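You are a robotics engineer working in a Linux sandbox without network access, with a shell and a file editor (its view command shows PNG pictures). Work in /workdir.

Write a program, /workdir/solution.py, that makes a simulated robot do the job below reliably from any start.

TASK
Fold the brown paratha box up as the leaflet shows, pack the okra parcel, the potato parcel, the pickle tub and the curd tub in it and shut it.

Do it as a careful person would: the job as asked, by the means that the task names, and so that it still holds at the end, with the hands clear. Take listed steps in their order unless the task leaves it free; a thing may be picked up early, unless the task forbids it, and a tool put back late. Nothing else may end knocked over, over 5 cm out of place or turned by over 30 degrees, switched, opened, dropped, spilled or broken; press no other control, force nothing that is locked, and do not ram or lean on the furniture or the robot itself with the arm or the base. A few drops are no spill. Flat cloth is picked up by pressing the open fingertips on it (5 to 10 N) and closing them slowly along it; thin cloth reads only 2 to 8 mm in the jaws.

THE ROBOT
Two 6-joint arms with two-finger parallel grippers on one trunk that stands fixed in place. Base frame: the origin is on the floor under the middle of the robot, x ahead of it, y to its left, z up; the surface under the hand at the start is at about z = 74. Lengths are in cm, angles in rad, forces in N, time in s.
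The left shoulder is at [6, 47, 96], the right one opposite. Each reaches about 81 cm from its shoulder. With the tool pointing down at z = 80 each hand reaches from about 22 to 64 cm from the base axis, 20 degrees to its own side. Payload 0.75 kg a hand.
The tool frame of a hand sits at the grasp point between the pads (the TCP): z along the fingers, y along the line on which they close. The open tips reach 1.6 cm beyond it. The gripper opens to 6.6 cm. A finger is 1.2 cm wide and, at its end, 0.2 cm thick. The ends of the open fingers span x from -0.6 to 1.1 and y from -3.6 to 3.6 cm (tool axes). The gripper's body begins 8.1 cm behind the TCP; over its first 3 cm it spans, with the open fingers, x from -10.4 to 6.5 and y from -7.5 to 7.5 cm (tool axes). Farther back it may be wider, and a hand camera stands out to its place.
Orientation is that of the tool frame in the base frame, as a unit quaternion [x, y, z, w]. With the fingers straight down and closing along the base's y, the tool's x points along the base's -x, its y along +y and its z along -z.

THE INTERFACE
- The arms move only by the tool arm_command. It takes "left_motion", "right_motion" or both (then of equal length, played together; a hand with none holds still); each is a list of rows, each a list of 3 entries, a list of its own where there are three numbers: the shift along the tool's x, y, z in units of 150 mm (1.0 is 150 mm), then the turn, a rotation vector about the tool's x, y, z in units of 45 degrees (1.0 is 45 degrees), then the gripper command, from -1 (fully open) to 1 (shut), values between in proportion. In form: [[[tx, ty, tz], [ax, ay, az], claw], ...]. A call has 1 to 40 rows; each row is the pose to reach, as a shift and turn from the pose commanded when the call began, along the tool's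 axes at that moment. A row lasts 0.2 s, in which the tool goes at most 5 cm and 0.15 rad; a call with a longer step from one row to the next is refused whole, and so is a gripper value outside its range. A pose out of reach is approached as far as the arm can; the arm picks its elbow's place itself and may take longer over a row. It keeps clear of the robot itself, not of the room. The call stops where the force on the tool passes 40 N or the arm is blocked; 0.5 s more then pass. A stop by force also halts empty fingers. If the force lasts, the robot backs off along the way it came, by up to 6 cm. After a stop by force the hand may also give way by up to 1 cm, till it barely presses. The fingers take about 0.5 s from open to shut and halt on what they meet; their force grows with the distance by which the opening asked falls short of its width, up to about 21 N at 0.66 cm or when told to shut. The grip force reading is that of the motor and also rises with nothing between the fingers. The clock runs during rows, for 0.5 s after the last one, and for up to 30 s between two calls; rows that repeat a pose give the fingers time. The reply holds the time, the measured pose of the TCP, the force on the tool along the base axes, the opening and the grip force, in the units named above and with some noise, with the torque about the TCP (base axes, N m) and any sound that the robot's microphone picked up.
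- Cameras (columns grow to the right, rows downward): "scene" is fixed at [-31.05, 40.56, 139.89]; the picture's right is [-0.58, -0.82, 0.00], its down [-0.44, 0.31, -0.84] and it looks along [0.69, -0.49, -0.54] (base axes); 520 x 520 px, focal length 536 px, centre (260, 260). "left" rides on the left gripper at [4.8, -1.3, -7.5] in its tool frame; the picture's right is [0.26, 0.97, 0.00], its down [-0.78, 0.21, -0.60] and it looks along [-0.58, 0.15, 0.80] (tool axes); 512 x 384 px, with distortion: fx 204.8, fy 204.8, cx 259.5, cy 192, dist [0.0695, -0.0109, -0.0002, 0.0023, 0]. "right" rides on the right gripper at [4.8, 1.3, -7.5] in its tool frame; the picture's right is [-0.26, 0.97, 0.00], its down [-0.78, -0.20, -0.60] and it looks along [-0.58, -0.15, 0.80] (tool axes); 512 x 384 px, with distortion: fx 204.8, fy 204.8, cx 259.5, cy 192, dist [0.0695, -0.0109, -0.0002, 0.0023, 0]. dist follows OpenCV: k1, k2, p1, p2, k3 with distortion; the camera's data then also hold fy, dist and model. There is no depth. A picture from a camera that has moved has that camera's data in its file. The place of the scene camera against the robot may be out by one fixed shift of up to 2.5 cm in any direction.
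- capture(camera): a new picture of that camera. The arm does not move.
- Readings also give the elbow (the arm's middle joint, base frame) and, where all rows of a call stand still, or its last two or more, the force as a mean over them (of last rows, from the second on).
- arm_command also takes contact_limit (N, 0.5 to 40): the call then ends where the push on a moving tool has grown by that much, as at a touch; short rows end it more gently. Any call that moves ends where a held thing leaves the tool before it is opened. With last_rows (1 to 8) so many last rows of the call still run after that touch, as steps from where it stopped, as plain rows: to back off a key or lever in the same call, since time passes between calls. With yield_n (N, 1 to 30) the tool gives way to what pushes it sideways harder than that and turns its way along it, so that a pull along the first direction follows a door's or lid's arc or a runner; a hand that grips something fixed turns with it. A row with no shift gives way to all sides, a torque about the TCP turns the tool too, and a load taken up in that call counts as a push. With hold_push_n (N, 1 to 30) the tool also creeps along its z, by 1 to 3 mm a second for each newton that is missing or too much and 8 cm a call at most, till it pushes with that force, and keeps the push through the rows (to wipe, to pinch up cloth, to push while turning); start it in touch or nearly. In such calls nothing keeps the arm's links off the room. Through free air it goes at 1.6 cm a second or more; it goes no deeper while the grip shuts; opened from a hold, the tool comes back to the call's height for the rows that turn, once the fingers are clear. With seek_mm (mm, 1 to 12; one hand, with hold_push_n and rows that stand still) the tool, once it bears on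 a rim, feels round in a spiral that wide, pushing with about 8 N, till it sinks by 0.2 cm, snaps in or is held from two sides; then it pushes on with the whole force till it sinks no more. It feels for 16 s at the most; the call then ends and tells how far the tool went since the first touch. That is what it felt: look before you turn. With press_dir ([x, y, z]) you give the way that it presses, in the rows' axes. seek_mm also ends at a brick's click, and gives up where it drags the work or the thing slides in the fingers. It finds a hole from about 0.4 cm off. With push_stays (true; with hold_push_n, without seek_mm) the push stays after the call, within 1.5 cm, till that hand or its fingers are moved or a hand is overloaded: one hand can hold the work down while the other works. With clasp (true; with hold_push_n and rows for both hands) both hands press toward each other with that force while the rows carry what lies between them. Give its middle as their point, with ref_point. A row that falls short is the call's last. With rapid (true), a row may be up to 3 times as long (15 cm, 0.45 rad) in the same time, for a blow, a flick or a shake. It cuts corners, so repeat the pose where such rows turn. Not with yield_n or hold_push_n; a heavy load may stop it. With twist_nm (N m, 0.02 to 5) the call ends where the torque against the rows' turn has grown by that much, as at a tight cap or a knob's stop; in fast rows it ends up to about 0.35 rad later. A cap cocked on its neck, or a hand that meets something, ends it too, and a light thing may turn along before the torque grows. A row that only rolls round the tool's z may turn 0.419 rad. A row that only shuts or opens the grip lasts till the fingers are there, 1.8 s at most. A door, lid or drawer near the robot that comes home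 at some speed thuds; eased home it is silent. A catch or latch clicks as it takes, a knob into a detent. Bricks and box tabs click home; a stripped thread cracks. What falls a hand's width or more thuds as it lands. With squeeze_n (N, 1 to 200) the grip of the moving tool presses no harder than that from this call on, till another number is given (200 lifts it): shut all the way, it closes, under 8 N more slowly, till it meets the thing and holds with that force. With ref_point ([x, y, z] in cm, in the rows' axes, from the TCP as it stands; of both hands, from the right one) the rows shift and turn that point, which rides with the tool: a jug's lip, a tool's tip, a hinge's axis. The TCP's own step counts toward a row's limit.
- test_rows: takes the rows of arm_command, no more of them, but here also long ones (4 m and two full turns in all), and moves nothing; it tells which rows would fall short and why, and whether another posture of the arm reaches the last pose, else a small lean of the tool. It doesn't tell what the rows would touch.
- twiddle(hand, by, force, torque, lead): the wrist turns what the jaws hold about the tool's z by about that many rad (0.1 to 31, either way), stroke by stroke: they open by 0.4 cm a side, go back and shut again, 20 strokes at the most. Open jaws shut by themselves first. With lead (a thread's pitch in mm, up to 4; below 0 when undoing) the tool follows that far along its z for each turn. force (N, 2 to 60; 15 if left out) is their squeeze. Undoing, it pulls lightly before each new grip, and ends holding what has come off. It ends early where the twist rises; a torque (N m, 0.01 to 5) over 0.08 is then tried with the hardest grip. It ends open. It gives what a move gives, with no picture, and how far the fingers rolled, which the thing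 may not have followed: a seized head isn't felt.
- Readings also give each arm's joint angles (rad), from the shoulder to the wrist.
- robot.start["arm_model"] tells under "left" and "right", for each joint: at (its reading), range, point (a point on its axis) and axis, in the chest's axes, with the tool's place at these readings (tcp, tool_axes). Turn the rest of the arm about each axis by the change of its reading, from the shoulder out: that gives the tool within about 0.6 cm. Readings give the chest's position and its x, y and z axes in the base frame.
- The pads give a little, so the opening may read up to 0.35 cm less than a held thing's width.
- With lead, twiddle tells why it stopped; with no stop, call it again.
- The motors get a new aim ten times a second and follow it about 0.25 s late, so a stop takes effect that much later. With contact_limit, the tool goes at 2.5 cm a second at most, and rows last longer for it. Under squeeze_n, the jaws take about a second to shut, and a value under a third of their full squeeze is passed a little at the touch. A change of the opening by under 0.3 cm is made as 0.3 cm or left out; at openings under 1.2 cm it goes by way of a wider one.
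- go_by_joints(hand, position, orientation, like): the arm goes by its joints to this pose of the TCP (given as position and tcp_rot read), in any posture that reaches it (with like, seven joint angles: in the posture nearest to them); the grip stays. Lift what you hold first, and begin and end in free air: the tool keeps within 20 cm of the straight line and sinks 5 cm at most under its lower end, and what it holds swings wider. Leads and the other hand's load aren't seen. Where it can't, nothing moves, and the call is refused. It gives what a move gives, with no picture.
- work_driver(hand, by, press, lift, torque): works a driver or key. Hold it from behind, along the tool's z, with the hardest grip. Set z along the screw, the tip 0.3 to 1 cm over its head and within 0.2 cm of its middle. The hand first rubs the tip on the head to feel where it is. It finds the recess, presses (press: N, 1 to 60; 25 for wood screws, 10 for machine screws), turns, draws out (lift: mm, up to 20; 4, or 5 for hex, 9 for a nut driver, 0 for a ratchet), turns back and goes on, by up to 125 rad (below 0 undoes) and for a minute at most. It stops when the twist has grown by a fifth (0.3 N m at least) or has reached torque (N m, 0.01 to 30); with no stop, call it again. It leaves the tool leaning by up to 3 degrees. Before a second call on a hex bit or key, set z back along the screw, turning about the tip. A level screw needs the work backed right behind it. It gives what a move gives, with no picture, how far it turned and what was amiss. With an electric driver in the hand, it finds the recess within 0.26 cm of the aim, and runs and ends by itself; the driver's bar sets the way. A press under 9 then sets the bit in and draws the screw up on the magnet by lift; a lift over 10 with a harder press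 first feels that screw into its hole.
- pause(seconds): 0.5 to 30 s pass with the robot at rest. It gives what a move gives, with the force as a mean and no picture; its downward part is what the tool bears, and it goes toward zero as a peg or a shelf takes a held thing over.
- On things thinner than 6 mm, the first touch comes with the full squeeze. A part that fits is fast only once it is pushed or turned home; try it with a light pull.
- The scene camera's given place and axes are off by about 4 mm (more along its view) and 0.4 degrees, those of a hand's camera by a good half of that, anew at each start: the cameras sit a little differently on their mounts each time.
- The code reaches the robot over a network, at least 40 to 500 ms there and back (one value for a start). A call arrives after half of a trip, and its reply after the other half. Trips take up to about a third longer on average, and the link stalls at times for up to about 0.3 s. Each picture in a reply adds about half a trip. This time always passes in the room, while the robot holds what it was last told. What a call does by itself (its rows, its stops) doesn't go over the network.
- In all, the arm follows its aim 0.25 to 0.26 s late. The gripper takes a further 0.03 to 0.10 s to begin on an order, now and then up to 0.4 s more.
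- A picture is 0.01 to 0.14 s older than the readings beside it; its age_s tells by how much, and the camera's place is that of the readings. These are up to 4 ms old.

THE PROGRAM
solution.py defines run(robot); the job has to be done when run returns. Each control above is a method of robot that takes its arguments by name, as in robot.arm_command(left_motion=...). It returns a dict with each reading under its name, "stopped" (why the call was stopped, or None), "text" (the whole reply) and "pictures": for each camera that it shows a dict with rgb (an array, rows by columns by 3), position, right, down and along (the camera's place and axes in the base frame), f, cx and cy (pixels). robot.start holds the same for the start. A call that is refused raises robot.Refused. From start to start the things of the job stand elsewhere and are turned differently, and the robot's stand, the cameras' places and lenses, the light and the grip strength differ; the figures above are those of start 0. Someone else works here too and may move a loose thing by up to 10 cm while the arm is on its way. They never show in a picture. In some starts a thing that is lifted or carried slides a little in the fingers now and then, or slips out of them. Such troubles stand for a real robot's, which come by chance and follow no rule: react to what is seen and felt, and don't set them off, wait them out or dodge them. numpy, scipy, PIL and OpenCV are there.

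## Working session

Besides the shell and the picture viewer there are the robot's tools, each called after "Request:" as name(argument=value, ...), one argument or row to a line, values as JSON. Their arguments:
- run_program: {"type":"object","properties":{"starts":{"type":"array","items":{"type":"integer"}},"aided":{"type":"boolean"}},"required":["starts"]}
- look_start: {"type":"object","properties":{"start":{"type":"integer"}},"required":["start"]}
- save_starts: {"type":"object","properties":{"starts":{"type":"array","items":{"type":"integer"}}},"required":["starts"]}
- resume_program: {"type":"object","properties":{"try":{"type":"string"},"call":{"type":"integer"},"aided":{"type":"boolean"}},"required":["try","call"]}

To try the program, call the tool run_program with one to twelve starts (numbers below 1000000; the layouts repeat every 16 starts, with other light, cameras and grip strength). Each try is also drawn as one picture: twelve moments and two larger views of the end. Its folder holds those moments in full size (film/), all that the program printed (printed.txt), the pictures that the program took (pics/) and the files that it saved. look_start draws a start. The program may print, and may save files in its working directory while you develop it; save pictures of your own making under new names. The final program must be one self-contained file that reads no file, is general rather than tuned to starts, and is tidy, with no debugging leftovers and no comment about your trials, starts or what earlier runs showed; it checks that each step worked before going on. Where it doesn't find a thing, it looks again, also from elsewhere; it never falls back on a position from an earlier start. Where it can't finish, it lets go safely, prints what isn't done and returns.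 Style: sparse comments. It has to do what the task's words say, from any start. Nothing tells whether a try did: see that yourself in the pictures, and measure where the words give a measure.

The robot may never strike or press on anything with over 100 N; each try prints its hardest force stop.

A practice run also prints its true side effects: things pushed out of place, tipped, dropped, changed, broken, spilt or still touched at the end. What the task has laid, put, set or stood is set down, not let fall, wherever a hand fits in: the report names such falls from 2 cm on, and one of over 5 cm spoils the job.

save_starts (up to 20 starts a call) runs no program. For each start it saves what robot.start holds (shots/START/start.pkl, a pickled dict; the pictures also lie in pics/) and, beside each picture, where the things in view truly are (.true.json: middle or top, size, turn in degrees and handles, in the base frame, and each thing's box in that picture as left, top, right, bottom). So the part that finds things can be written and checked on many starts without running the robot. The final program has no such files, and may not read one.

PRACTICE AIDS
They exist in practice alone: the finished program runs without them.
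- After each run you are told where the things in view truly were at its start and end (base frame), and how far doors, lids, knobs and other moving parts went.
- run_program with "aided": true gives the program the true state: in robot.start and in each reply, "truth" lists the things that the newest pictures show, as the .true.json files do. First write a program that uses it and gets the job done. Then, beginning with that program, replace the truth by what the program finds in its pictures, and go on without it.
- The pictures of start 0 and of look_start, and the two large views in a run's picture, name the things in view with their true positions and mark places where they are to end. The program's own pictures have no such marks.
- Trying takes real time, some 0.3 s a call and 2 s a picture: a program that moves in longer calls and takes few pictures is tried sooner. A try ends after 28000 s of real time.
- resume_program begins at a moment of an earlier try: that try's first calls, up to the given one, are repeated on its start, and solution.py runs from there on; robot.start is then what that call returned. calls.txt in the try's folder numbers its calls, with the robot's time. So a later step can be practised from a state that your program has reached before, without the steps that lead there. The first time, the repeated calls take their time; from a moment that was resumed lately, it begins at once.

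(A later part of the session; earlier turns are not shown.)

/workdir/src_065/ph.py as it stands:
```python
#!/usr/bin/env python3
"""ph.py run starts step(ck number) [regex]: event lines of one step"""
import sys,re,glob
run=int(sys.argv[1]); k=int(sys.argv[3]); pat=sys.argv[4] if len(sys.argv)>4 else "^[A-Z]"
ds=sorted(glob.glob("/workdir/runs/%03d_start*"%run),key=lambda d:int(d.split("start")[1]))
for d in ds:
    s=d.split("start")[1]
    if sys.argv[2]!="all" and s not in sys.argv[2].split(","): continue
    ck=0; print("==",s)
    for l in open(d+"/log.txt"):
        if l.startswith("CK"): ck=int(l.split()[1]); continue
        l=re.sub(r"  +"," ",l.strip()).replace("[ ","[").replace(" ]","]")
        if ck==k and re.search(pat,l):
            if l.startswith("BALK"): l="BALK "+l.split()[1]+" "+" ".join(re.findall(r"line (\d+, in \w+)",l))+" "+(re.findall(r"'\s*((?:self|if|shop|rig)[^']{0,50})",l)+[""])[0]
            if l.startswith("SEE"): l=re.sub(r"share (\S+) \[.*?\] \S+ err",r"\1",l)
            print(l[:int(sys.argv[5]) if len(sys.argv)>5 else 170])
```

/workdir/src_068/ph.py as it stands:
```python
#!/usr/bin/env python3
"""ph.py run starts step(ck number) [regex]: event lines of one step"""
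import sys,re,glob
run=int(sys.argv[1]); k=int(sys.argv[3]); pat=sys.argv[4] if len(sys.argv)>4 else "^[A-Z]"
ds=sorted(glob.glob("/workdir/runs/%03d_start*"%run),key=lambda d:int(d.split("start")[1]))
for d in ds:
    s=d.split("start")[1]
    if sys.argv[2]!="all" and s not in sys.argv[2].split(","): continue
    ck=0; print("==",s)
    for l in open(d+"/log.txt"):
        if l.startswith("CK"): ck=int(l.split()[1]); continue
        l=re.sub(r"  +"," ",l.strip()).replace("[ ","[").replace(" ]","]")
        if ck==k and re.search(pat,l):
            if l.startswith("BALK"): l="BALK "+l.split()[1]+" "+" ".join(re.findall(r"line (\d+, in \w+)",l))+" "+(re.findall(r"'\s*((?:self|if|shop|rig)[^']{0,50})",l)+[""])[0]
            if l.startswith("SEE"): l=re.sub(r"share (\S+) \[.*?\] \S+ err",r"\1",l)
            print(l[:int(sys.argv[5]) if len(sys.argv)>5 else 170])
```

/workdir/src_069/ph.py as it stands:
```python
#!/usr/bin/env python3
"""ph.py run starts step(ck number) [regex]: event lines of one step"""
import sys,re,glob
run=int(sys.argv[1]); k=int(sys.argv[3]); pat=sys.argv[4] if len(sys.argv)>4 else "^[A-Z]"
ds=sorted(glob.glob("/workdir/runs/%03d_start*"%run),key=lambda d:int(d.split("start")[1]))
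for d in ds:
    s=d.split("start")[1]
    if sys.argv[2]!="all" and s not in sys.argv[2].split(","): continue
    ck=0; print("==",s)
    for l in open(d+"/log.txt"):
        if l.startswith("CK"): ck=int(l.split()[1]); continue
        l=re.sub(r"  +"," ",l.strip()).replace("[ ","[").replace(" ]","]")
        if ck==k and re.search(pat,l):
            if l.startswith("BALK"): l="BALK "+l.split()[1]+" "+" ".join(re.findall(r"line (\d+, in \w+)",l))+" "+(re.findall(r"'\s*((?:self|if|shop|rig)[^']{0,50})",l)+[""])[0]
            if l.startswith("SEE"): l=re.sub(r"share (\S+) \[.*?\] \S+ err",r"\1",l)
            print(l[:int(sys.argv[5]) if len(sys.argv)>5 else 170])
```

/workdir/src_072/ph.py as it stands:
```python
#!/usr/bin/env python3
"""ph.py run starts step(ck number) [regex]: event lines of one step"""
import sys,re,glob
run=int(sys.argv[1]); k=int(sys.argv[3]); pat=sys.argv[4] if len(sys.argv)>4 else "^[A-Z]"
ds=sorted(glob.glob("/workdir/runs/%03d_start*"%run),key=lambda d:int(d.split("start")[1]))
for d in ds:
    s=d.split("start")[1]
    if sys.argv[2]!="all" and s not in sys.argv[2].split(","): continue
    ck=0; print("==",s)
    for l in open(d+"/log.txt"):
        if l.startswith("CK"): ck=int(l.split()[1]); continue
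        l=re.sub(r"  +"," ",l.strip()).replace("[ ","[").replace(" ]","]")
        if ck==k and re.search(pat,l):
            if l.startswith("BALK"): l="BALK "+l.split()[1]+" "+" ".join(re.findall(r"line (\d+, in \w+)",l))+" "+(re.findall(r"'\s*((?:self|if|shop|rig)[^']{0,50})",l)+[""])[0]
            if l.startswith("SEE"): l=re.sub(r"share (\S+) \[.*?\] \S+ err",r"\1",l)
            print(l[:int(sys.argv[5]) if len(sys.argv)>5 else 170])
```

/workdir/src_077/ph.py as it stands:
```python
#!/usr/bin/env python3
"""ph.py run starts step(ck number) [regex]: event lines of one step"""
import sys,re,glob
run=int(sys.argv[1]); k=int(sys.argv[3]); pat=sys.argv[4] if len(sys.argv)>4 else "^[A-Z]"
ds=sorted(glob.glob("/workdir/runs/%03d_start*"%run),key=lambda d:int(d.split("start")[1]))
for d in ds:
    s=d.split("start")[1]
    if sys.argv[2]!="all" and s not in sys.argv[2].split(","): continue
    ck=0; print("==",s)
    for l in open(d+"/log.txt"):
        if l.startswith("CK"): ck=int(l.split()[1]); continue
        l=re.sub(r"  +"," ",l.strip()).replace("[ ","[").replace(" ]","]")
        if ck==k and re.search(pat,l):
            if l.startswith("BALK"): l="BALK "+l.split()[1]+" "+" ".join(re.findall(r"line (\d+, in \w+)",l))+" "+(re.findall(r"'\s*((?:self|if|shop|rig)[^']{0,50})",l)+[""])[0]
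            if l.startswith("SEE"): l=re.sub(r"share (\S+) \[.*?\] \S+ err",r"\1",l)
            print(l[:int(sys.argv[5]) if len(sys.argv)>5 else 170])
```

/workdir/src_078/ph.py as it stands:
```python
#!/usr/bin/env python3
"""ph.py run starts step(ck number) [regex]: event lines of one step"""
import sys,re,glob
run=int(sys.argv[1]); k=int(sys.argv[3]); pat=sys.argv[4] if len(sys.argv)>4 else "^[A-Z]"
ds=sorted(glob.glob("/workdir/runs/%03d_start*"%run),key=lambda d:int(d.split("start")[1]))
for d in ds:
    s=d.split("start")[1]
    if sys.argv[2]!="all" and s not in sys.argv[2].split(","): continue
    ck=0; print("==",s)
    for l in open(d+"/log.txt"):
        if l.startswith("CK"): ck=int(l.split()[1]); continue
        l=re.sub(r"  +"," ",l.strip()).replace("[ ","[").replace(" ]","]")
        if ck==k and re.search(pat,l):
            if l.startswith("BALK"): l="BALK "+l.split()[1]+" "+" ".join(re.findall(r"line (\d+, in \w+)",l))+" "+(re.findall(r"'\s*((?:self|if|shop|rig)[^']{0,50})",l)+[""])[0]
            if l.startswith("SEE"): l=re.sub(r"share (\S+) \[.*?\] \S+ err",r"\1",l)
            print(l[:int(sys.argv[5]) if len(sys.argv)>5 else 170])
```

```bash
cd /workdir/src; ./ph.py 78 55 5 "" 170 | head -50;  ./ph.py 78 57 5 "" 170 | head -20
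```

```text
== 55
PLAN 407 roll the front wall over and latch it here (-33, 12) slack -2.9 room 7.3 -> [33. -18.5 0.] (0, 0, 1)
408 t782.1 r 14 at [50.41 -36.78 89.59] err [-0.01 -0.25 0.04] [-0.3 0.1 -0.1] F [-5.2 -0.7 0.] gap 6.51 0.1 | [41.1, -34.3, 74.1] -14 fw=28 iw=85 lbe=69 lfe=69 ls=78 rfe
SEE 409 r3 0.98 [-0.21 -0.29] -0.4
410 t784.7 r 4 at [50.7 -36.76 77.27] err [0.05 -0.08 0.22] [-0.2 0.1 0.2] F [1.2 0.3 1.7] gap 4.97 0.1 | [41.1, -34.3, 74.1] -14 fw=28 iw=85 lbe=69 lfe=69 ls=78 rfe=71 r
411 t786.3 r 1 at [50.33 -36.65 77.] err [0.04 -0.06 -0.05] [-0.2 0.1 0.] F [7.2 0.7 -0.7] gap 0.1 31.4 | [41.2, -34.3, 74.1] -14 fw=10 iw=84 lbe=68 lfe=73 ls=89 rfe=71 r
412 t787.9 r 3 at [50.29 -36.61 77.] err [-0.01 -0.03 -0.05] [-0.2 0.1 0.2] F [6. 0.9 0.1] gap 0.1 32.3 | [41.1, -34.3, 74.1] -14 fw=9 iw=84 lbe=68 lfe=73 ls=89 rfe=71 rs
413 t791.2 r 12 at [42.54 -18.13 77.08] err [-0.06 -0.03 0.03] [-0.1 0. 0.9] F [-4.4 -4.5 1.4] gap 0.1 31.9 | [33.1, -18.4, 74.2] 1 fw=9 iw=84 lbe=68 lfe=74 ls=89 rbe=64 
414 t793.0 r 3 at [42.64 -18.05 77.15] err [0.04 0.05 0.1] [-0. -0.1 0.4] F [-3.4 -2.7 1.1] gap 4.93 0.0 | [33.1, -18.4, 74.1] 1 fw=17 iw=84 lbe=68 lfe=74 ls=87 rbe=64 rf
415 t794.4 r 2 at [42.6 -18.14 83.91] err [-0. -0.04 -0.14] [-0.1 -0.1 -0.1] F [-0.1 -0.4 -2.8] gap 4.93 0.2 | [33.1, -18.4, 74.1] 1 fw=17 iw=84 lbe=68 lfe=74 ls=87 rbe=6
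416 t801.0 r 28 at [34.67 -26.24 90.57] err [0.17 -0.02 0.04] [0.3 -0.2 0.5] F [4.2 2.6 -1.2] gap 6.54 0.0 | [33.1, -18.4, 74.1] 1 fw=17 iw=84 lbe=68 lfe=74 ls=87 rbe=64 
SEE 417 r1 0.97 [-0.08 -0.14] -0.4 fw=25/17 ls=88/87
418 t803.8 r 5 at [34.78 -26.32 76.67] err [0.17 -0.07 0.13] [0.1 -0.3 -0.] F [1.2 0.9 1.2] gap 3.04 0.1 | [33.1, -18.4, 74.1] 1 fw=17 lbe=68 lfe=74 ls=87 rbe=64 rfe=71 r
419 t805.1 r 2 at [34.47 -26.45 75.55] err [-0.14 -0.2 -0.18] [-0.4 0.3 -0.4] F [0.8 1.4 2.9] gap 3.04 0.0 | [33.1, -18.4, 74.1] 1 fw=17 lbe=68 lfe=74 ls=87 rbe=64 rfe=71
420 t806.5 r 2 at [34.48 -26.48 75.46] err [-0.13 -0.23 -0.27] [-0.2 0.3 -0.4] F [1. -0.4 20.6] gap 3.04 0.1 | [33.1, -18.4, 74.1] 1 fw=17 lbe=68 lfe=74 ls=87 rbe=64 rfe=
421 t809.3 l 9 at [27.5 4.56 94.9] err [-0.27 0.16 -0.1] [0.2 0.1 -0.4] F [-3.2 3.7 0.6] gap 6.61 0.1 | [33.1, -18.4, 74.1] 1 fw=17 iw=84 lbe=68 lfe=74 ls=87 rbe=64 rs=77
SEE 422 l1 0.42 [-3.94 -0.04] -27.0 fw=29/17 ls=87/87 rs=75/77
BALK 422 1171, in carry_out 1479, in do 
423 t812.9 r 5 at [34.34 -26.67 75.92] err [-0.14 -0.2 -0.35] [-0.4 0.5 0.1] F [1.3 0.9 -2.8] gap 6.54 0.0 | [33.6, -18.3, 74.1] 1 iw=84 lbe=65 lfe=74 ls=87 rbe=64 rfe=71
424 t815.1 r 6 at [34.61 -27.49 86.86] err [0.09 -0.19 -0.13] [-0.3 -0.1 -0.3] F [-0.3 -0.3 -2.6] gap 6.54 0.1 | [33.6, -18.3, 74.1] 1 iw=84 lbe=65 lfe=74 ls=87 rbe=64 rf
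PLAN 424 roll the front wall over and latch it here (-15, 0) slack 1.4 room -3.3 -> [35. -17. -16.04] (0, 0, 1)
425 t818.8 l 9 at [29.98 37.98 102.09] err [-0.02 -0.02 0.09] [-0.3 -0.3 0.1] F [3.2 -1.8 1.] gap 6.61 0.0 | [33.6, -18.3, 74.1] 1 lbe=65 lfe=74 ls=87 rbe=64 rfe=71 rs=77
426 t824.5 r 23 at [37.99 -22.32 89.6] err [0.02 -0.03 0.05] [-0.3 -0. 0.1] F [-3.5 -2.7 -0.6] gap 6.54 0.0 | [33.6, -18.3, 74.1] 1 fw=18 iw=84 lbe=65 lfe=74 ls=87 rbe=64
SEE 427 r1 0.92 [-0.13 -0.17] 0.3 fw=24/18 ls=88/87 rs=75/77
428 t829.0 r 10 at [27.61 -28.5 98.18] err [0.14 -0.04 0.18] [0.2 -0.2 0.3] F [3.2 2.4 0.2] gap 6.54 0.0 | [33.6, -18.3, 74.1] 1 iw=84 lbe=65 lfe=74 ls=87 rbe=64 rfe=71 r
SEE 429 r2 0.99 [-0.24 -0.1] 0.1 fw=18/18 ls=87/87 rs=76/77
430 t833.5 r 13 at [42.94 -17.87 89.43] err [-0.01 -0.05 -0.12] [-0. 0.3 0.1] F [-4.7 -3.7 -0.9] gap 6.54 0.0 | [33.6, -18.3, 74.1] 1 fw=18 iw=84 lbe=65 lfe=74 ls=87 rbe=
SEE 431 r3 1.00 [-0.22 -0.21] 0.2
432 t836.0 r 4 at [43.16 -17.98 77.17] err [0.06 -0.08 0.12] [-0. -0.1 -0.1] F [1.4 1.5 1.6] gap 5.0 0.1 | [33.6, -18.3, 74.1] 1 fw=18 iw=84 lbe=65 lfe=74 ls=87 rbe=64 rf
433 t837.7 r 1 at [43.09 -17.97 77.06] err [0.11 -0.07 0.01] [-0.1 -0. -0.1] F [4. 2.9 1.8] gap 0.1 33.0 | [33.6, -18.3, 74.1] 1 fw=10 iw=84 lbe=65 lfe=74 ls=89 rbe=64 rf
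434 t839.3 r 3 at [43.06 -17.98 77.06] err [0.09 -0.08 0.01] [-0. -0.1 -0.1] F [3.5 2.5 0.7] gap 0.1 33.4 | [33.6, -18.3, 74.1] 1 fw=9 iw=84 lbe=65 lfe=74 ls=89 rbe=64 rf
435 t841.7 r 8 at [44.18 -19.21 77.04] err [-0.15 0.06 -0.01] [-0.1 0.1 2.7] F [-4.6 -3.9 2.6] gap 0.1 32.7 | [34.8, -17.4, 74.1] -11 fw=10 iw=84 lbe=65 lfe=74 ls=89 rbe=
436 t842.9 r 1 at [44.23 -19.25 77.03] err [-0.1 0.02 -0.02] [-0.2 0.2 1.5] F [-6.3 -4.9 4.3] gap 0.1 33.0 | [34.9, -17.4, 74.1] -11 fw=10 iw=84 lbe=65 lfe=74 ls=89 rbe=6
437 t844.1 r 1 at [44.42 -19.48 77.07] err [0.08 -0.22 0.02] [-0.2 0.2 0.3] F [3.2 1.5 1.1] gap 0.1 32.7 | [35.1, -17.4, 74.1] -13 fw=10 iw=84 lbe=65 lfe=74 ls=89 rbe=64 
438 t845.9 r 3 at [44.5 -19.61 77.] err [0.17 -0.34 -0.05] [-0.1 0.2 -2.5] F [1. 1.9 -1.9] gap 4.97 0.1 | [35.2, -17.4, 74.1] -13 fw=17 iw=84 lbe=65 lfe=74 ls=87 rbe=64 r
439 t847.4 r 2 at [44.41 -19.68 83.67] err [0.07 -0.41 -0.38] [-0.3 0.4 -2.5] F [0. 0. -3.2] gap 4.97 0.1 | [35.2, -17.4, 74.1] -13 fw=17 iw=84 lbe=65 lfe=74 ls=87 rbe=64
440 t854.0 r 28 at [34.47 -24.96 90.5] err [0.16 -0.12 -0.03] [0.2 0.1 -1.3] F [4.1 1.7 -1.] gap 6.47 0.1 | [35.2, -17.4, 74.1] -13 fw=17 iw=84 lbe=65 lfe=74 ls=87 rbe=64
SEE 441 r1 0.96 [-0.14 -0.19] -0.8 ls=88/87
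442 t856.5 r 5 at [34.66 -25.61 76.63] err [-0.01 -0.16 0.09] [0.2 0.3 -1.3] F [0.9 0. 2.1] gap 3.01 0.1 | [35.2, -17.4, 74.1] -13 fw=17 lbe=65 lfe=74 ls=87 rbe=64 rfe=71
443 t857.6 r 1 at [34.47 -25.58 76.29] err [-0.21 -0.13 -0.24] [-0.1 0.3 -0.6] F [-3.1 -2.8 1.9] gap 3.01 0.1 | [35.2, -17.4, 74.1] -13 fw=17 lbe=65 lfe=74 ls=87 rbe=64 r
444 t858.8 r 1 at [34.69 -25.49 76.42] err [0.01 -0.04 -0.12] [-0.2 -0. 0.1] F [-2.1 -1.5 -1.5] gap 3.01 0.0 | [35.2, -17.4, 74.1] -13 fw=17 lbe=65 lfe=74 ls=87 rbe=64 rf
445 t860.2 r 2 at [34.6 -25.48 75.53] err [-0.07 -0.02 -0.21] [-0.2 0.3 0.3] F [-1.8 -2.4 7.] gap 2.97 0.0 | [35.2, -17.4, 74.1] -13 fw=17 lbe=65 lfe=74 ls=87 rbe=64 rfe=
446 t861.6 r 2 at [34.62 -25.47 75.48] err [-0.05 -0.02 -0.25] [-0.1 0.4 0.2] F [-0.2 -2.4 22.1] gap 2.97 0.1 | [35.2, -17.4, 74.1] -13 fw=17 lbe=65 lfe=74 ls=87 rbe=64 r
447 t864.6 l 9 at [35.41 6.06 94.87] err [-0.28 0.12 -0.13] [0.6 0. -0.4] F [-4.3 3. -0.3] gap 6.61 0.1 | [35.2, -17.4, 74.1] -13 fw=17 iw=84 lbe=65 lfe=74 ls=87 rbe=64 r
SEE 448 l1 0.92 [-0.3 0.12] -0.0 fw=17/17 ls=88/87 rs=77/77
449 t867.6 l 4 at [37.77 0.17 83.74] err [-0.08 0.07 0.15] [0. -0.2 -0.3] F [0.3 -1.5 1.3] gap 6.61 0.1 | [35.2, -17.4, 74.1] -13 fw=17 iw=84 lbe=65 lfe=74 ls=87 rbe=64 r
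450 t869.3 l 4 at [37.08 -3.78 78.35] err [0.13 0.04 0.49] [-0.1 -0.1 0.1] F [-3.5 6.6 7.] gap 6.58 0.0 | [35.2, -17.4, 74.1] -13 fw=17 iw=84 lbe=65 lfe=74 ls=87 rbe=64 r
451 t870.5 l 1 at [37.12 -4.03 78.33] err [0.18 -0.21 0.47] [-0.7 0.1 0.4] F [-3.2 6.4 12.2] gap 6.54 0.1 | [35.2, -17.4, 74.1] -13 fw=17 iw=84 lbe=65 lfe=74 ls=87 rbe=64
452 t871.6 l 1 at [37.12 -4.12 78.31] err [0.17 -0.3 0.45] [-0.7 -0.3 0.2] F [-1.1 2.4 12.5] gap 6.51 0.1 | [35.2, -17.4, 74.1] -13 fw=17 iw=84 lbe=65 lfe=74 ls=87 rbe=64
453 t872.8 l 1 at [37.11 -4.1 78.27] err [0.16 -0.29 0.41] [-0.7 -0.6 -0.1] F [0.4 -0.8 14.1] gap 6.44 0.0 | [35.2, -17.4, 74.1] -13 fw=17 iw=84 lbe=65 lfe=74 ls=87 rbe=6
== 57
PLAN 335 roll the front wall over and latch it here (-33, 12) slack -5.0 room 4.8 -> [33. -18.5 0.] (0, 0, 1)
336 t525.2 r 14 at [48.88 -39.02 89.59] err [-0.05 -0.03 0.04] [-0.1 -0.1 -0.2] F [-4.3 -0.8 0.2] gap 6.47 0.1 | [39.4, -37.6, 74.1] -8 fw=29 iw=82 lbe=69 lfe=68 ls=71 rf
SEE 337 r3 0.99 [-0.13 -0.48] -0.4
338 t526.8 r 4 at [49.58 -39.31 77.17] err [-0.02 -0.11 0.12] [-0. -0.3 -0.2] F [0.8 -0.3 1.2] gap 4.97 0.0 | [39.4, -37.6, 74.1] -8 fw=29 iw=82 lbe=69 lfe=68 ls=71 rfe=7
339 t527.7 r 2 at [48.9 -39.27 77.13] err [0.08 -0.19 0.08] [-0. 0. -0.7] F [7.2 1.2 0.2] gap 0.09 33.2 | [39.5, -37.5, 74.1] -9 fw=9 iw=82 lbe=69 lfe=73 ls=89 rfe=70 rs=
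340 t528.9 r 3 at [48.86 -39.26 77.13] err [0.04 -0.18 0.08] [-0. 0. -0.6] F [5.5 0.3 -0.1] gap 0.09 33.1 | [39.4, -37.5, 74.1] -9 fw=9 iw=82 lbe=69 lfe=73 ls=89 rfe=70 r
341 t531.8 r 12 at [42.73 -18.3 77.11] err [0.13 -0.2 0.06] [-0.1 -0.3 0.6] F [-4.7 -4.6 2.6] gap 0.09 32.7 | [33.0, -18.4, 74.1] 2 fw=8 iw=82 lbe=69 lfe=73 ls=89 rfe=70 
342 t532.6 r 1 at [42.76 -18.27 77.13] err [0.16 -0.17 0.08] [-0.3 -0. 0.2] F [-3.7 -4.4 2.6] gap 0.09 33.8 | [33.0, -18.4, 74.1] 2 fw=8 iw=82 lbe=69 lfe=73 ls=89 rfe=70 
343 t533.4 r 1 at [42.76 -18.17 77.09] err [0.16 -0.07 0.04] [-0. -0.3 0.3] F [3.7 -0.5 10.8] gap 0.09 33.7 | [33.0, -18.3, 74.1] 2 fw=8 iw=82 lbe=69 lfe=73 ls=89 rfe=70 
344 t536.2 r 3 at [42.71 -18.18 77.12] err [0.11 -0.08 0.07] [-0.2 -0.1 0.5] F [-0.2 -0.9 -0.7] gap 5.01 0.0 | [33.0, -18.3, 74.1] 2 fw=18 iw=82 lbe=69 lfe=68 ls=80 rfe=7
345 t537.1 r 2 at [42.24 -17.59 83.73] err [-0.36 0.51 -0.32] [0.1 0.4 -0.4] F [0.3 -0.2 -3.] gap 5.01 0.1 | [33.0, -18.3, 74.1] 2 fw=18 iw=82 lbe=69 lfe=68 ls=80 rfe=70 
346 t543.4 r 28 at [34.34 -26.09 90.5] err [-0.16 0.14 -0.04] [0.2 0.3 -0.1] F [3.8 1.5 -1.1] gap 6.5 0.1 | [33.0, -18.3, 74.1] 2 fw=18 iw=82 lbe=69 lfe=68 ls=80 rfe=70 r
SEE 347 r1 0.94 [0.27 -0.44] -1.1 fw=26/18 ls=81/80
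348 t545.2 r 5 at [34.78 -26.38 76.66] err [-0.12 0.06 0.12] [0.4 0.2 -0.2] F [0.9 0. 1.6] gap 3.02 0.1 | [33.0, -18.3, 74.1] 2 fw=18 lbe=69 lfe=68 ls=80 rbe=66 rfe=70 rs
349 t546.3 r 2 at [34.61 -26.58 75.57] err [-0.28 -0.14 -0.17] [0. 0.5 -0.3] F [0.1 0.3 5.4] gap 3.02 0.1 | [33.0, -18.3, 74.1] 2 fw=18 lbe=69 lfe=68 ls=80 rbe=66 rfe=70 
350 t547.3 r 2 at [34.62 -26.58 75.52] err [-0.27 -0.14 -0.22] [-0.2 0.3 -0.4] F [3.2 1.5 19.6] gap 3.02 0.1 | [33.0, -18.3, 74.1] 2 fw=18 lbe=69 lfe=68 ls=80 rbe=66 rfe=
351 t549.7 l 9 at [27.58 4.22 94.93] err [-0.32 0.04 -0.07] [0.4 0. -0.3] F [-1.6 2.8 -0.3] gap 6.6 0.1 | [33.0, -18.3, 74.1] 2 fw=18 iw=82 lbe=69 lfe=68 ls=80 rbe=66 rs=
SEE 352 l1 0.96 [-0.08 -0.18] -0.6 fw=18/18 ls=79/80 rs=77/75
353 t553.3 l 13 at [30.81 -0.93 83.69] err [-0.1 0.01 0.05] [-0.3 0.3 0.4] F [0.5 -0.9 2.2] gap 6.6 0.1 | [33.0, -18.3, 74.1] 2 fw=18 iw=82 lbe=69 lfe=68 ls=80 rbe=66 rfeTraceback (most recent call last):
  File "/workdir/src/./ph.py", line 16, in <module>
    print(l[:int(sys.argv[5]) if len(sys.argv)>5 else 170])
    ~~~~~^^^^^^^^^^^^^^^^^^^^^^^^^^^^^^^^^^^^^^^^^^^^^^^^^^
BrokenPipeError: [Errno 32] Broken pipe
```

```bash
cd /workdir/src; grep -E "^(532|533|534|535|537|538|541|542) " ../runs/078_start48/log.txt | cut -c1-260; grep -n -i "hardest" -r ../runs/078_start48/*.txt | head -3; sed -n '530,545p' ../runs/078_start48/calls.txt | cut -c1-250; cat see.py
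```

```text
532 t827.6 r 4 at [ 26.91 -39.84  75.48] err [ 0.26 -0.34 -0.07] [-0.2  0.6 -0.5] F [ 5.  -2.9 16.8] gap 0.78 0.1 right hand out of reach, approached as far as the arm can: row 3 (row 3: the arm would meet the robot's body;  | [35.4, -16.9, 74.1] -32  iw=93 lb
533 t829.0 r 25 at [ 26.9  -39.83  75.46] err [-13.37   9.25 -14.03] [-43.  -61.   11.2] F [ 3.2 -2.  17.7] gap 0.67 21.7 right hand out of reach, approached as far as the arm can: row 1 (row 1: the arm would meet the robot's body;  | [35.4, -16.9, 74.1] -32  
534 t829.9 r 5 at [ 27.83 -40.34  76.41] err [ 0.93 -0.51  0.15] [-1.6 -1.4  0.4] F [1.1 0.5 2.8] gap 2.33 0.1 right hand out of reach, approached as far as the arm can: row 1 (row 1: the arm would meet the robot's body;  stopped in row 2 (right hand): the for
535 t831.6 r 6 at [ 26.59 -39.19  77.68] err [ 1.03 -1.83 -7.32] [-0.3 -1.1 -1.6] F [ 7.9 -4.9 -5.3] gap 6.55 0.0 right hand out of reach, approached as far as the arm can: row 2 (row 2: the arm would meet the robot's body;  | [35.4, -16.8, 74.1] -32  iw=93 lb
537 t834.8 r 12 at [ 26.65 -38.71  79.02] err [-17.53 -17.2  -10.53] [-37.2 -25.3 -10.7] F [ 5.6  0.6 -6.5] gap 6.55 0.1 right hand out of reach, approached as far as the arm can: row 1 (row 1: the arm would meet the robot's body;  | [35.4, -16.8, 74.1] -32  i
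538 t835.6 r 5 at [ 26.59 -38.7   79.09] err [-0.06  0.01 -0.73] [-0.1  0.1 -0. ] F [ 6.2 -0.8 -7.3] gap 6.55 0.0 right hand out of reach, approached as far as the arm can: row 1 (row 1: the arm would meet the robot's body;  | [35.4, -16.8, 74.1] -32  iw=93 lb
541 t839.6 r 11 at [ 26.65 -38.54  79.6 ] err [ -1.11 -26.97  -9.95] [-37.  -25.3 -10.6] F [ 6.2  1.8 -6.9] gap 6.55 0.0 right hand out of reach, approached as far as the arm can: row 1 (row 1: the arm would meet the robot's body;  | [35.4, -16.8, 74.1] -32  i
542 t841.3 r 5 at [ 26.64 -38.49  80.65] err [-0.    0.05  0.25] [-0.1 -0.4 -0.2] F [ 7.5  3.3 -6.8] gap 6.55 0.2 | [35.4, -16.8, 74.1] -32  iw=93 lbe=71 llw=98 ls=89 rbe=67 rs=89
530 824.1 s arm_command
531 826.4 s arm_command
532 827.6 s arm_command
533 829.0 s arm_command
534 829.9 s arm_command
535 831.6 s arm_command
536 833.9 s go_by_joints
537 834.8 s arm_command
538 835.6 s arm_command
539 836.5 s arm_command
540 838.8 s go_by_joints
541 839.6 s arm_command
542 841.3 s arm_command
543 842.6 s arm_command
544 845.1 s go_by_joints
545 847.4 s arm_command


def box_panels():
    """name: (parent, point on the hinge, direction in which it lies flat, outline), in the axes of the box floor."""
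    def both(*half):
        return list(half) + [(-x, y) for x, y in half[::-1]]

    panels = {
        "floor": (None, (0, 0), (0, 0), both((9.6, -9.95), (9.6, 9.95))),
        "front wall": ("floor", (0, 9.95), (0, 1), both((9.55, 9.95), (9.55, 15.15))),
        "wall top": ("front wall", (0, 15.15), (0, 1), both((9.24, 15.15), (9.24, 15.6))),
        "inner wall": ("wall top", (0, 15.6), (0, 1), both((9.24, 15.6), (9.24, 20.69))),
        "back wall": ("floor", (0, -9.95), (0, -1), both((9.55, -15.23), (9.55, -9.95))),
        "lid": ("back wall", (0, -15.23), (0, -1), both((9.24, -34.45), (9.24, -15.23))),
        "lid flap": ("lid", (0, -34.45), (0, -1), both((7.7, -38.94), (9.0, -34.45))),
    }
    for s, side in ((1, "left"), (-1, "right")):
        def mirrored(*points):
            return [(s * x, y) for x, y in points][::s]

        panels[side + " side"] = ("floor", (9.6 * s, 0), (s, 0), mirrored((9.6, -9.7), (14.79, -9.7), (14.79, 9.7), (9.6, 9.7)))
        panels[side + " front ear"] = (side + " side", (0, 9.7), (0, 1),
                                       mirrored((9.8, 9.7), (14.79, 9.7), (14.79, 13.5), (13.67, 15.71), (9.8, 15.71)))
        panels[side + " back ear"] = (side + " side", (0, -9.7), (0, -1),
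                                      mirrored((9.8, -15.45), (13.67, -15.45), (14.79, -13.5), (14.79, -9.7), (9.8, -9.7)))
        panels[side + " lid wing"] = ("lid", (9.24 * s, 0), (s, 0), mirrored(
            (9.24, -34.04), (13.76, -32.22), (13.76, -20.6), (12.16, -17.66), (10.56, -16.04), (9.24, -15.65)))
    return panels


class Card:
    """The box as hinged panels. Its state is x, y, lift, two tilts and the heading, then each hinge's angle."""

    PANELS = box_panels()
    NAMES = list(PANELS)

    def __init__(self):
        self.state, self.locked = np.zeros(5 + len(self.NAMES)), []
        self.hinges = [(self.NAMES.index(parent), vec(*point, 0), np.cross(vec(*out, 0), UP))
                       for parent, point, out, _ in self.PANELS.values() if parent]
        self.outlines = [np.array([(x, y, 0.0) for x, y in panel[3]]) for panel in self.PANELS.values()]
        self.bounds = np.zeros((len(self.NAMES), 6, 3))
        edges, faces = [], []
        for k, corners in enumerate(self.outlines):
            for j, (a, b) in enumerate(zip(corners, np.roll(corners, -1, 0))):
                along, length = unit(b - a), np.linalg.norm(b - a)
                self.bounds[k, j] = along[1], -along[0], along[0] * a[1] - along[1] * a[0]
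                hinged = [i for i, (parent, point, axis) in enumerate(self.hinges, 1) if k in (i, parent)
                          and np.linalg.norm(np.cross(a - point, axis)) + np.linalg.norm(np.cross(b - point, axis)) < 0.05]
                if hinged in ([], [k]):
                    edges += [(k, bool(hinged), *(a + s * along), *along) for s in np.arange(0.3, length - 0.2, 0.5)]
            grid = np.mgrid[-15:15:1.0, -39:21:1.0, 1:2].reshape(3, -1).T + (0.5, 0.3, 0)
            faces += [(k, x, y, 0) for x, y, _ in grid[(grid @ self.bounds[k, :len(corners)].T < -0.4).all(1)]]
        edges += [(0, 0, s * x, 9.51, 0, 1, 0, 0) for s in (1, -1) for x in np.arange(4, 7, 0.5)]
        edges, faces = np.array(edges), np.array(faces)
        tabs = (edges[:, 3] > 20.68) & (np.abs(np.abs(edges[:, 2]) - 5.35) < 1.75)
        edges[tabs, 3] += 0.2
        self.edge_panel, self.creased, self.edge, self.tangent = edges[:, 0].astype(int), edges[:, 1] > 0, edges[:, 2:5], edges[:, 5:]
        self.face_panel, self.face = faces[:, 0].astype(int), faces[:, 1:]

    def index(self, name):
        return 5 + self.NAMES.index(name)

    def __getitem__(self, name):
        return math.degrees(self.state[self.index(name)])

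    def __setitem__(self, name, angle):
        self.state[self.index(name)] = math.radians(angle)

    @property
    def centre(self):
        return vec(*self.state[:2], TABLE)

    @property
    def heading(self):
        return wrap(self.state[5])

    def at(self, x, y, z=0.0):
        return self.centre + self.towards(x, y, z)

    def towards(self, x, y, z=0.0):
        return rot_z(self.heading) @ vec(x, y, z)

    @property
    def place(self):
        return vec(*self.state[:2], self.heading)

    def posed(self, place=None, angles=()):
        """A copy of the box at another place (x, y, heading) or with other angles."""
        other = copy.copy(self)
        other.state = self.state.copy()
        other.state[[0, 1, 5]] = self.place if place is None else place
        for name in angles:
            other[name] = angles[name]
        return other

    def rim(self):
        return self.placed(self.edge_panel[::4], self.edge[::4])

    def frames(self, state=None):
        state = self.state if state is None else state
        R, t = [rot((state[3], state[4], 0)) @ rot_z(state[5])], [state[:3] + (0, 0, TABLE + 0.1)]
        for (parent, point, axis), angle in zip(self.hinges, state[6:]):
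            R.append(R[parent] @ rot(axis * angle))
            t.append(t[parent] + (R[parent] - R[-1]) @ point)
        return np.array(R), np.array(t)

    def placed(self, panel, points, state=None):
        R, t = self.frames(state)
        return np.einsum("...ij,...j->...i", R[panel], points) + t[panel]

    def hidden(self, points, eye, state):
        R, t = self.frames(state)
        a, b = np.einsum("kij,ki->kj", R, eye - t)[:, None], (points - t[:, None]) @ R
        hit = a + (b - a) * (a[..., 2:] / (a[..., 2:] - b[..., 2:] + 1e-12))
        hit[..., 2] = 1
        inside = (hit @ self.bounds.transpose(0, 2, 1) <= 1e-9).all(2)
        return (inside & (a[..., 2] * b[..., 2] < 0) & (np.abs(b[..., 2]) > 0.12)).any(0)

    def outline_in(self, view, state, least=0.5):
        """The edge points in view, with those of creases bent by `least`: which they are, their pixels and normals,
        and the pixels that each stands for."""
        points = self.placed(self.edge_panel, self.edge, state)
        pixels = view.project(points)
        along = view.project(self.placed(self.edge_panel, self.edge + 0.5 * self.tangent, state)) - pixels
        length = np.linalg.norm(along, axis=1) + 1e-9
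        seen = (view.sample(view.clear, pixels) > 0.5) & (points[:, 0] > TRUNK + 0.5)
        seen &= ~(self.creased & (np.abs(state[5 + self.edge_panel]) < least))
        seen[seen] = ~self.hidden(points[seen], view.p, state)
        return np.flatnonzero(seen), pixels[seen], along[seen, ::-1] * (1, -1) / length[seen, None], length[seen]

    def score(self, view, state):
        """How well a state explains the picture: edges where it has them, and card where its faces are."""
        which, pixels, normals, length = self.outline_in(view, state, 0.17)
        edge = view.edge_profile(pixels, normals, vec(-1.2, 0, 1.2)).max(1)
        edge = edge ** 2 / (edge ** 2 + 0.04 ** 2)
        bent = np.where(self.creased[which], np.clip(3 * np.abs(state[5 + self.edge_panel[which]]) - 0.5, 0, 1), 1)
        crowd = np.zeros(np.add(view.clear.shape, 2) // 2, np.float32)
        np.add.at(crowd, tuple(np.round(pixels[:, ::-1].T / 2).astype(int)), length * bent)
        length = length / np.maximum(view.sample(cv2.GaussianBlur(crowd, (7, 7), 1.2), pixels / 2) / np.maximum(length, 6) / 0.11, 1)
        gain = bent * (edge - np.where(self.creased[which], 0.34, 0.4))
        return gain @ length + 4 * np.minimum(view.card_at(self.placed(self.face_panel, self.face, state)), 0).sum()

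    def matches(self, view, state, window):
        """The picture's edges near those of the box: the points, where they are seen, the normals and the weights."""
        which, pixels, normals, _ = self.outline_in(view, state)
        offsets = np.linspace(-window, window, int(4 * window) + 1)
        profile = view.edge_profile(pixels, normals, offsets)
        best = (profile / (1 + (offsets / window) ** 2)).argmax(1)
        strength = profile[np.arange(len(best)), best]
        found = (strength > 0.03) & (best > 0) & (best < len(offsets) - 1)
        return which, pixels + offsets[best, None] * normals, normals, found * np.minimum(strength / 0.08, 1)

    def misfit(self, view, state, which, goal, normals):
        return ((view.project(self.placed(self.edge_panel[which], self.edge[which], state)) - goal) * normals).sum(1)

    def refine(self, views, state, spread, windows, first=None):
        """Draws the edges onto those of the pictures; `spread` tells how far each part of the state may be off `first`.
        Also gives the points found in the last picture, and their share."""
        free, first = np.flatnonzero(spread), state if first is None else first
        for window in windows:
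            matches = [self.matches(view, state, window) for view in views]
            error, *moved = [np.concatenate([self.misfit(view, state + d, *match[:3]) for view, match in zip(views, matches)])
                             for d in [0, *1e-4 * np.eye(len(state))[free]]]
            slopes, scale = (moved - error).T / 1e-4, max(0.7, window / 4)
            prior, step = (4 * scale / spread[free]) ** 2, np.zeros(len(free))
            for k in range(6):
                weight = np.concatenate([match[3] for match in matches]) / (1 + ((error + slopes @ step) / scale / (1 + 2 / 2 ** k)) ** 2)
                step = -np.linalg.solve(slopes.T * weight @ slopes + np.diag(prior), slopes.T * weight @ error + prior * (state - first)[free])
            state = state.copy()
            state[free] += step
        *points, weight = matches[-1]
        good = (np.abs(self.misfit(views[-1], state, *points)) < 1.2) & (weight > 0)
        return state, [part[good] for part in points], good.sum() / max(len(good), 1)

    def search(self, views, state, turn, reach):
        """The place where the card's outline, cast on the table, covers most of the brown in the pictures."""
        cell, half = 0.5, 90
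        size = half + int(reach / cell)
        grid = np.mgrid[-size:size + 1, -size:size + 1, 0:1].reshape(3, -1).T * cell + (state[0], state[1], TABLE)
        brown = sum(view.card_at(grid) for view in views).reshape(2 * size + 1, -1)
        best, eye = (-np.inf, state), views[0].p
        for angle in np.radians(np.arange(-turn, turn + 1, 2.5)):
            trial = state + angle * np.eye(len(state))[5]
            shadow = np.zeros((2 * half + 1,) * 2, np.float32)
            for k, corners in enumerate(self.outlines):
                rays = self.placed(k, corners, trial) - eye
                cast = eye + rays * ((TABLE - eye[2]) / np.minimum(rays[:, 2:], -3))
                cv2.fillConvexPoly(shadow, np.round((cast[:, 1::-1] - state[1::-1]) / cell + half).astype(np.int32), 1.0)
            _, top, _, (j, i) = cv2.minMaxLoc(cv2.matchTemplate(brown.astype(np.float32), shadow, cv2.TM_CCORR))
            if top > best[0]:
                trial[:2] += (vec(i, j) + half - size) * cell
                best = top, trial
        return best[1]

    def hunt(self, view, state):
        """A few places nearby at which the edges in view fall well on edges of the picture."""
        which, _, normals, _ = (part[::2] for part in self.outline_in(view, state))
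        maps = view.edge_maps(8)
        kind = np.round(np.arctan2(normals[:, 1], normals[:, 0]) / math.pi * 8).astype(int) % 8
        points = self.placed(self.edge_panel[which], self.edge[which], state) - state[:3]
        shifts, turns = np.mgrid[-10:10.1:0.5, -10:10.1:0.5, 0:1].transpose(1, 2, 3, 0), np.arange(-0.3, 0.31, 0.05)
        scores = []
        for turn in turns:
            pixels = np.clip(view.project(state[:3] + points @ rot_z(-turn) + shifts), 0, np.subtract(maps.shape[:0:-1], 1)).astype(int)
            scores.append(maps[kind, pixels[..., 1], pixels[..., 0]].sum(-1))
        scores = np.array(scores)
        peaks = np.argwhere(scores == maximum_filter(scores, 5))
        best = peaks[np.argsort(-scores[tuple(peaks.T)])[:6]]
        return [state + np.append(shifts[i, j, 0, :2], turns[k]) @ np.eye(len(state))[[0, 1, 5]] for k, i, j in best]

    def merit(self, views, state):
        """The score of a state, less what it costs to differ from what was expected."""
        doubt = 35 * np.minimum(np.abs(state - self.state)[6:], 0.4).sum() + 4 * min(np.linalg.norm((state - self.state)[:2]), 4)
        return sum(self.score(view, state) for view in views) - doubt

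    def scan(self, views, state, name, low, high):
        trials = np.tile(state, (len(range(low, high + 1, 4)) + 1, 1))
        trials[1:, self.index(name)] = np.radians(range(low, high + 1, 4))
        return max(trials, key=lambda trial: self.merit(views, trial))

    def track(self, views, unsure):
        """Updates the state from pictures; `unsure` gives the range of each hinge that has been worked on.
        Returns the share of the edges in the last picture that were found."""
        spread = np.r_[3, 3, 0, 0, 0, 0.2, np.full(len(self.hinges), 0.03)]
        spread[[self.index(name) for name in self.locked]] = 0
        spread[[self.index(name) for name in unsure]] = 0.12
        placing, results = spread * (np.arange(len(spread)) < 6), []

        def settle(start):
            if any(np.abs(start - result[3]).max() < 0.1 for result in results):
                return
            state = start
            for _ in range(2 if unsure else 1):
                for name, (low, high) in unsure.items():
                    state = self.scan(views, state, name, low, high)
                first = np.where(np.abs(state - self.state) < 0.2, self.state, state)
                state, _, share = self.refine(views, state, spread, (7, 4, 3, 2), first)
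            results.append((self.merit(views, state), share, state, start))

        for windows in ((7, 5), (20, 14, 9, 5)):
            settle(self.refine(views, self.state, placing, windows)[0])
        if max(result[:2] for result in results)[1] < 0.93:
            settle(self.refine(views, self.search(views[-1:], self.state, 30, 13), placing, (14, 9, 5))[0])
            found = [self.refine(views, state, placing, (7, 5))[0] for state in self.hunt(views[-1], self.state)]
            for state in sorted(found, key=lambda state: -self.merit(views, state))[:2]:
                settle(state)
        state = max(results, key=lambda result: result[0])[2]
        self.state, _, share = self.refine(views[-1:], state, placing / 10, (3, 2))
        return share


class View:
    """A picture of a hand's camera, rid of its distortion, with the camera's true place."""

    FINGERS = ([(194, 166), (200, 180), (160, 383), (0, 383), (0, 246)], [(328, 132), (511, 138), (511, 383), (462, 383), (328, 150)])

    def __init__(self, picture, arm, tints):
        self.arm, self.joints = arm, picture["joints"]
        u, _, vt = np.linalg.svd(np.column_stack([picture["right"], picture["down"], picture["along"]]))
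        self.read = np.array(picture["position"], float), u @ vt
        self.place()
        self.focal, self.middle = vec(picture["f"], picture["fy"]), vec(picture["cx"], picture["cy"])
        K = np.array([[self.focal[0], 0, self.middle[0]], [0, self.focal[1], self.middle[1]], [0, 0, 1]])
        raw = np.asarray(picture["rgb"], np.uint8)
        maps = cv2.initUndistortRectifyMap(K, np.array(picture["dist"], float), None, K, raw.shape[1::-1], cv2.CV_32FC1)
        self.rgb = cv2.remap(raw, *maps, cv2.INTER_CUBIC, borderMode=cv2.BORDER_REPLICATE)
        clear = np.ones(raw.shape[:2], np.uint8)
        for finger in np.array(self.FINGERS):
            cv2.fillPoly(clear, [finger if picture["camera"] == "right" else finger * (-1, 1) + (516, 0)], 0)
        clear = self.open = cv2.remap(cv2.erode(clear, np.ones((21, 21))), *maps, cv2.INTER_NEAREST)

        logs = np.log(cv2.GaussianBlur(self.rgb.astype(np.float32), (0, 0), 0.8) + 4)
        light, red, yellow = logs.mean(2), logs[..., 0] - logs[..., 1], logs[..., 1] - logs[..., 2]
        lit = (clear > 0) & (light > 3.7)
        tints += np.histogram2d(red[lit], yellow[lit], 100, [(-0.3, 0.7)] * 2)[0]
        counts = cv2.GaussianBlur(tints, (0, 0), 2)
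        tint = np.add(np.unravel_index((counts[25:, 22:] * counts[:-25, :-22]).argmax(), (75, 78)), (25.5, 22.5)) / 100 - 0.3
        red, yellow = red - float(tint[0]), yellow - float(tint[1])
        warmth = red + yellow
        card = (warmth > -0.2) & (warmth < 0.55) & (np.abs(red - 0.7 * yellow) < 0.14)
        light -= np.median(light[card & lit]) if (card & lit).sum() > 2000 else np.median(light[lit]) + 0.15
        dark = cv2.morphologyEx(np.uint8(light < -1.0), cv2.MORPH_OPEN, np.ones((7, 7)))
        self.clear = np.int8(cv2.erode(clear, np.ones((5, 5)), borderValue=0) > cv2.dilate(dark, np.ones((11, 11))))
        self.evidence = np.where(card, self.clear, -self.clear)
        off = np.hypot(*(cv2.GaussianBlur(c, (0, 0), 1) for c in (red + 0.25, yellow + 0.22)))
        self.bare = self.clear * (off < 0.06) * (light < 0.4)

        near = cv2.dilate(cv2.medianBlur(np.uint8(card), 3), np.ones((5, 5))) * np.float32(self.clear)
        slopes = [[cv2.Sobel(c, cv2.CV_32F, *d, scale=0.125) for d in ((1, 0), (0, 1))] for c in (light, 1.2 * warmth)]
        self.tensor = [cv2.GaussianBlur(sum(s[i] * s[j] for s in slopes), (0, 0), 0.9) * near for i, j in ((0, 0), (0, 1), (1, 1))]
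        self.colours = light, red, yellow

    def slim(self):
        """Keeps only what the map of the table is made of."""
        self.rgb = self.tensor = self.colours = None

    def place(self, error=None):
        self.p, self.R = self.arm.camera(self.joints, *self.read, error)

    def project(self, points):
        q = (points - self.p) @ self.R
        return np.where(q[..., 2:] > 1, q[..., :2] / np.maximum(q[..., 2:], 1) * self.focal + self.middle, -1e3)

    def cast(self, pixels, height):
        """Where the rays through these pixels meet a level plane."""
        flat = (np.asarray(pixels, float) - self.middle) / self.focal
        rays = np.concatenate([flat, np.ones_like(flat[..., :1])], -1) @ self.R.T
        return self.p + rays * (height - self.p[2]) / np.minimum(rays[..., 2:], -1e-3)

    @staticmethod
    def sample(image, pixels):
        return map_coordinates(image, [pixels[..., 1], pixels[..., 0]], np.float32, order=1)

    def card_at(self, points):
        """1 where card is seen, -1 where something else is, and 0 where the robot is in the way."""
        return self.sample(self.evidence, self.project(points)) * (points[..., 0] > TRUNK + 0.5)

    def edge_maps(self, count):
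        """For each of some directions, how much each pixel speaks for an edge across it nearby."""
        maps = []
        for x, y in map(polar, np.arange(count) * 180 / count):
            power = np.float32(x * x * self.tensor[0] + 2 * x * y * self.tensor[1] + y * y * self.tensor[2])
            edge = cv2.GaussianBlur(cv2.dilate(power / (power + 0.04 ** 2), np.ones((3, 3))), (0, 0), 1.5)
            maps.append((edge - 0.35) * self.clear)
        return np.array(maps)

    def edge_profile(self, pixels, normals, offsets):
        along = pixels[:, None] + offsets[:, None] * normals[:, None]
        xx, xy, yy = (self.sample(image, along) for image in self.tensor)
        x, y = normals[:, :1], normals[:, 1:]
        return np.sqrt(np.maximum(x * x * xx + 2 * x * y * xy + y * y * yy, 0))
```

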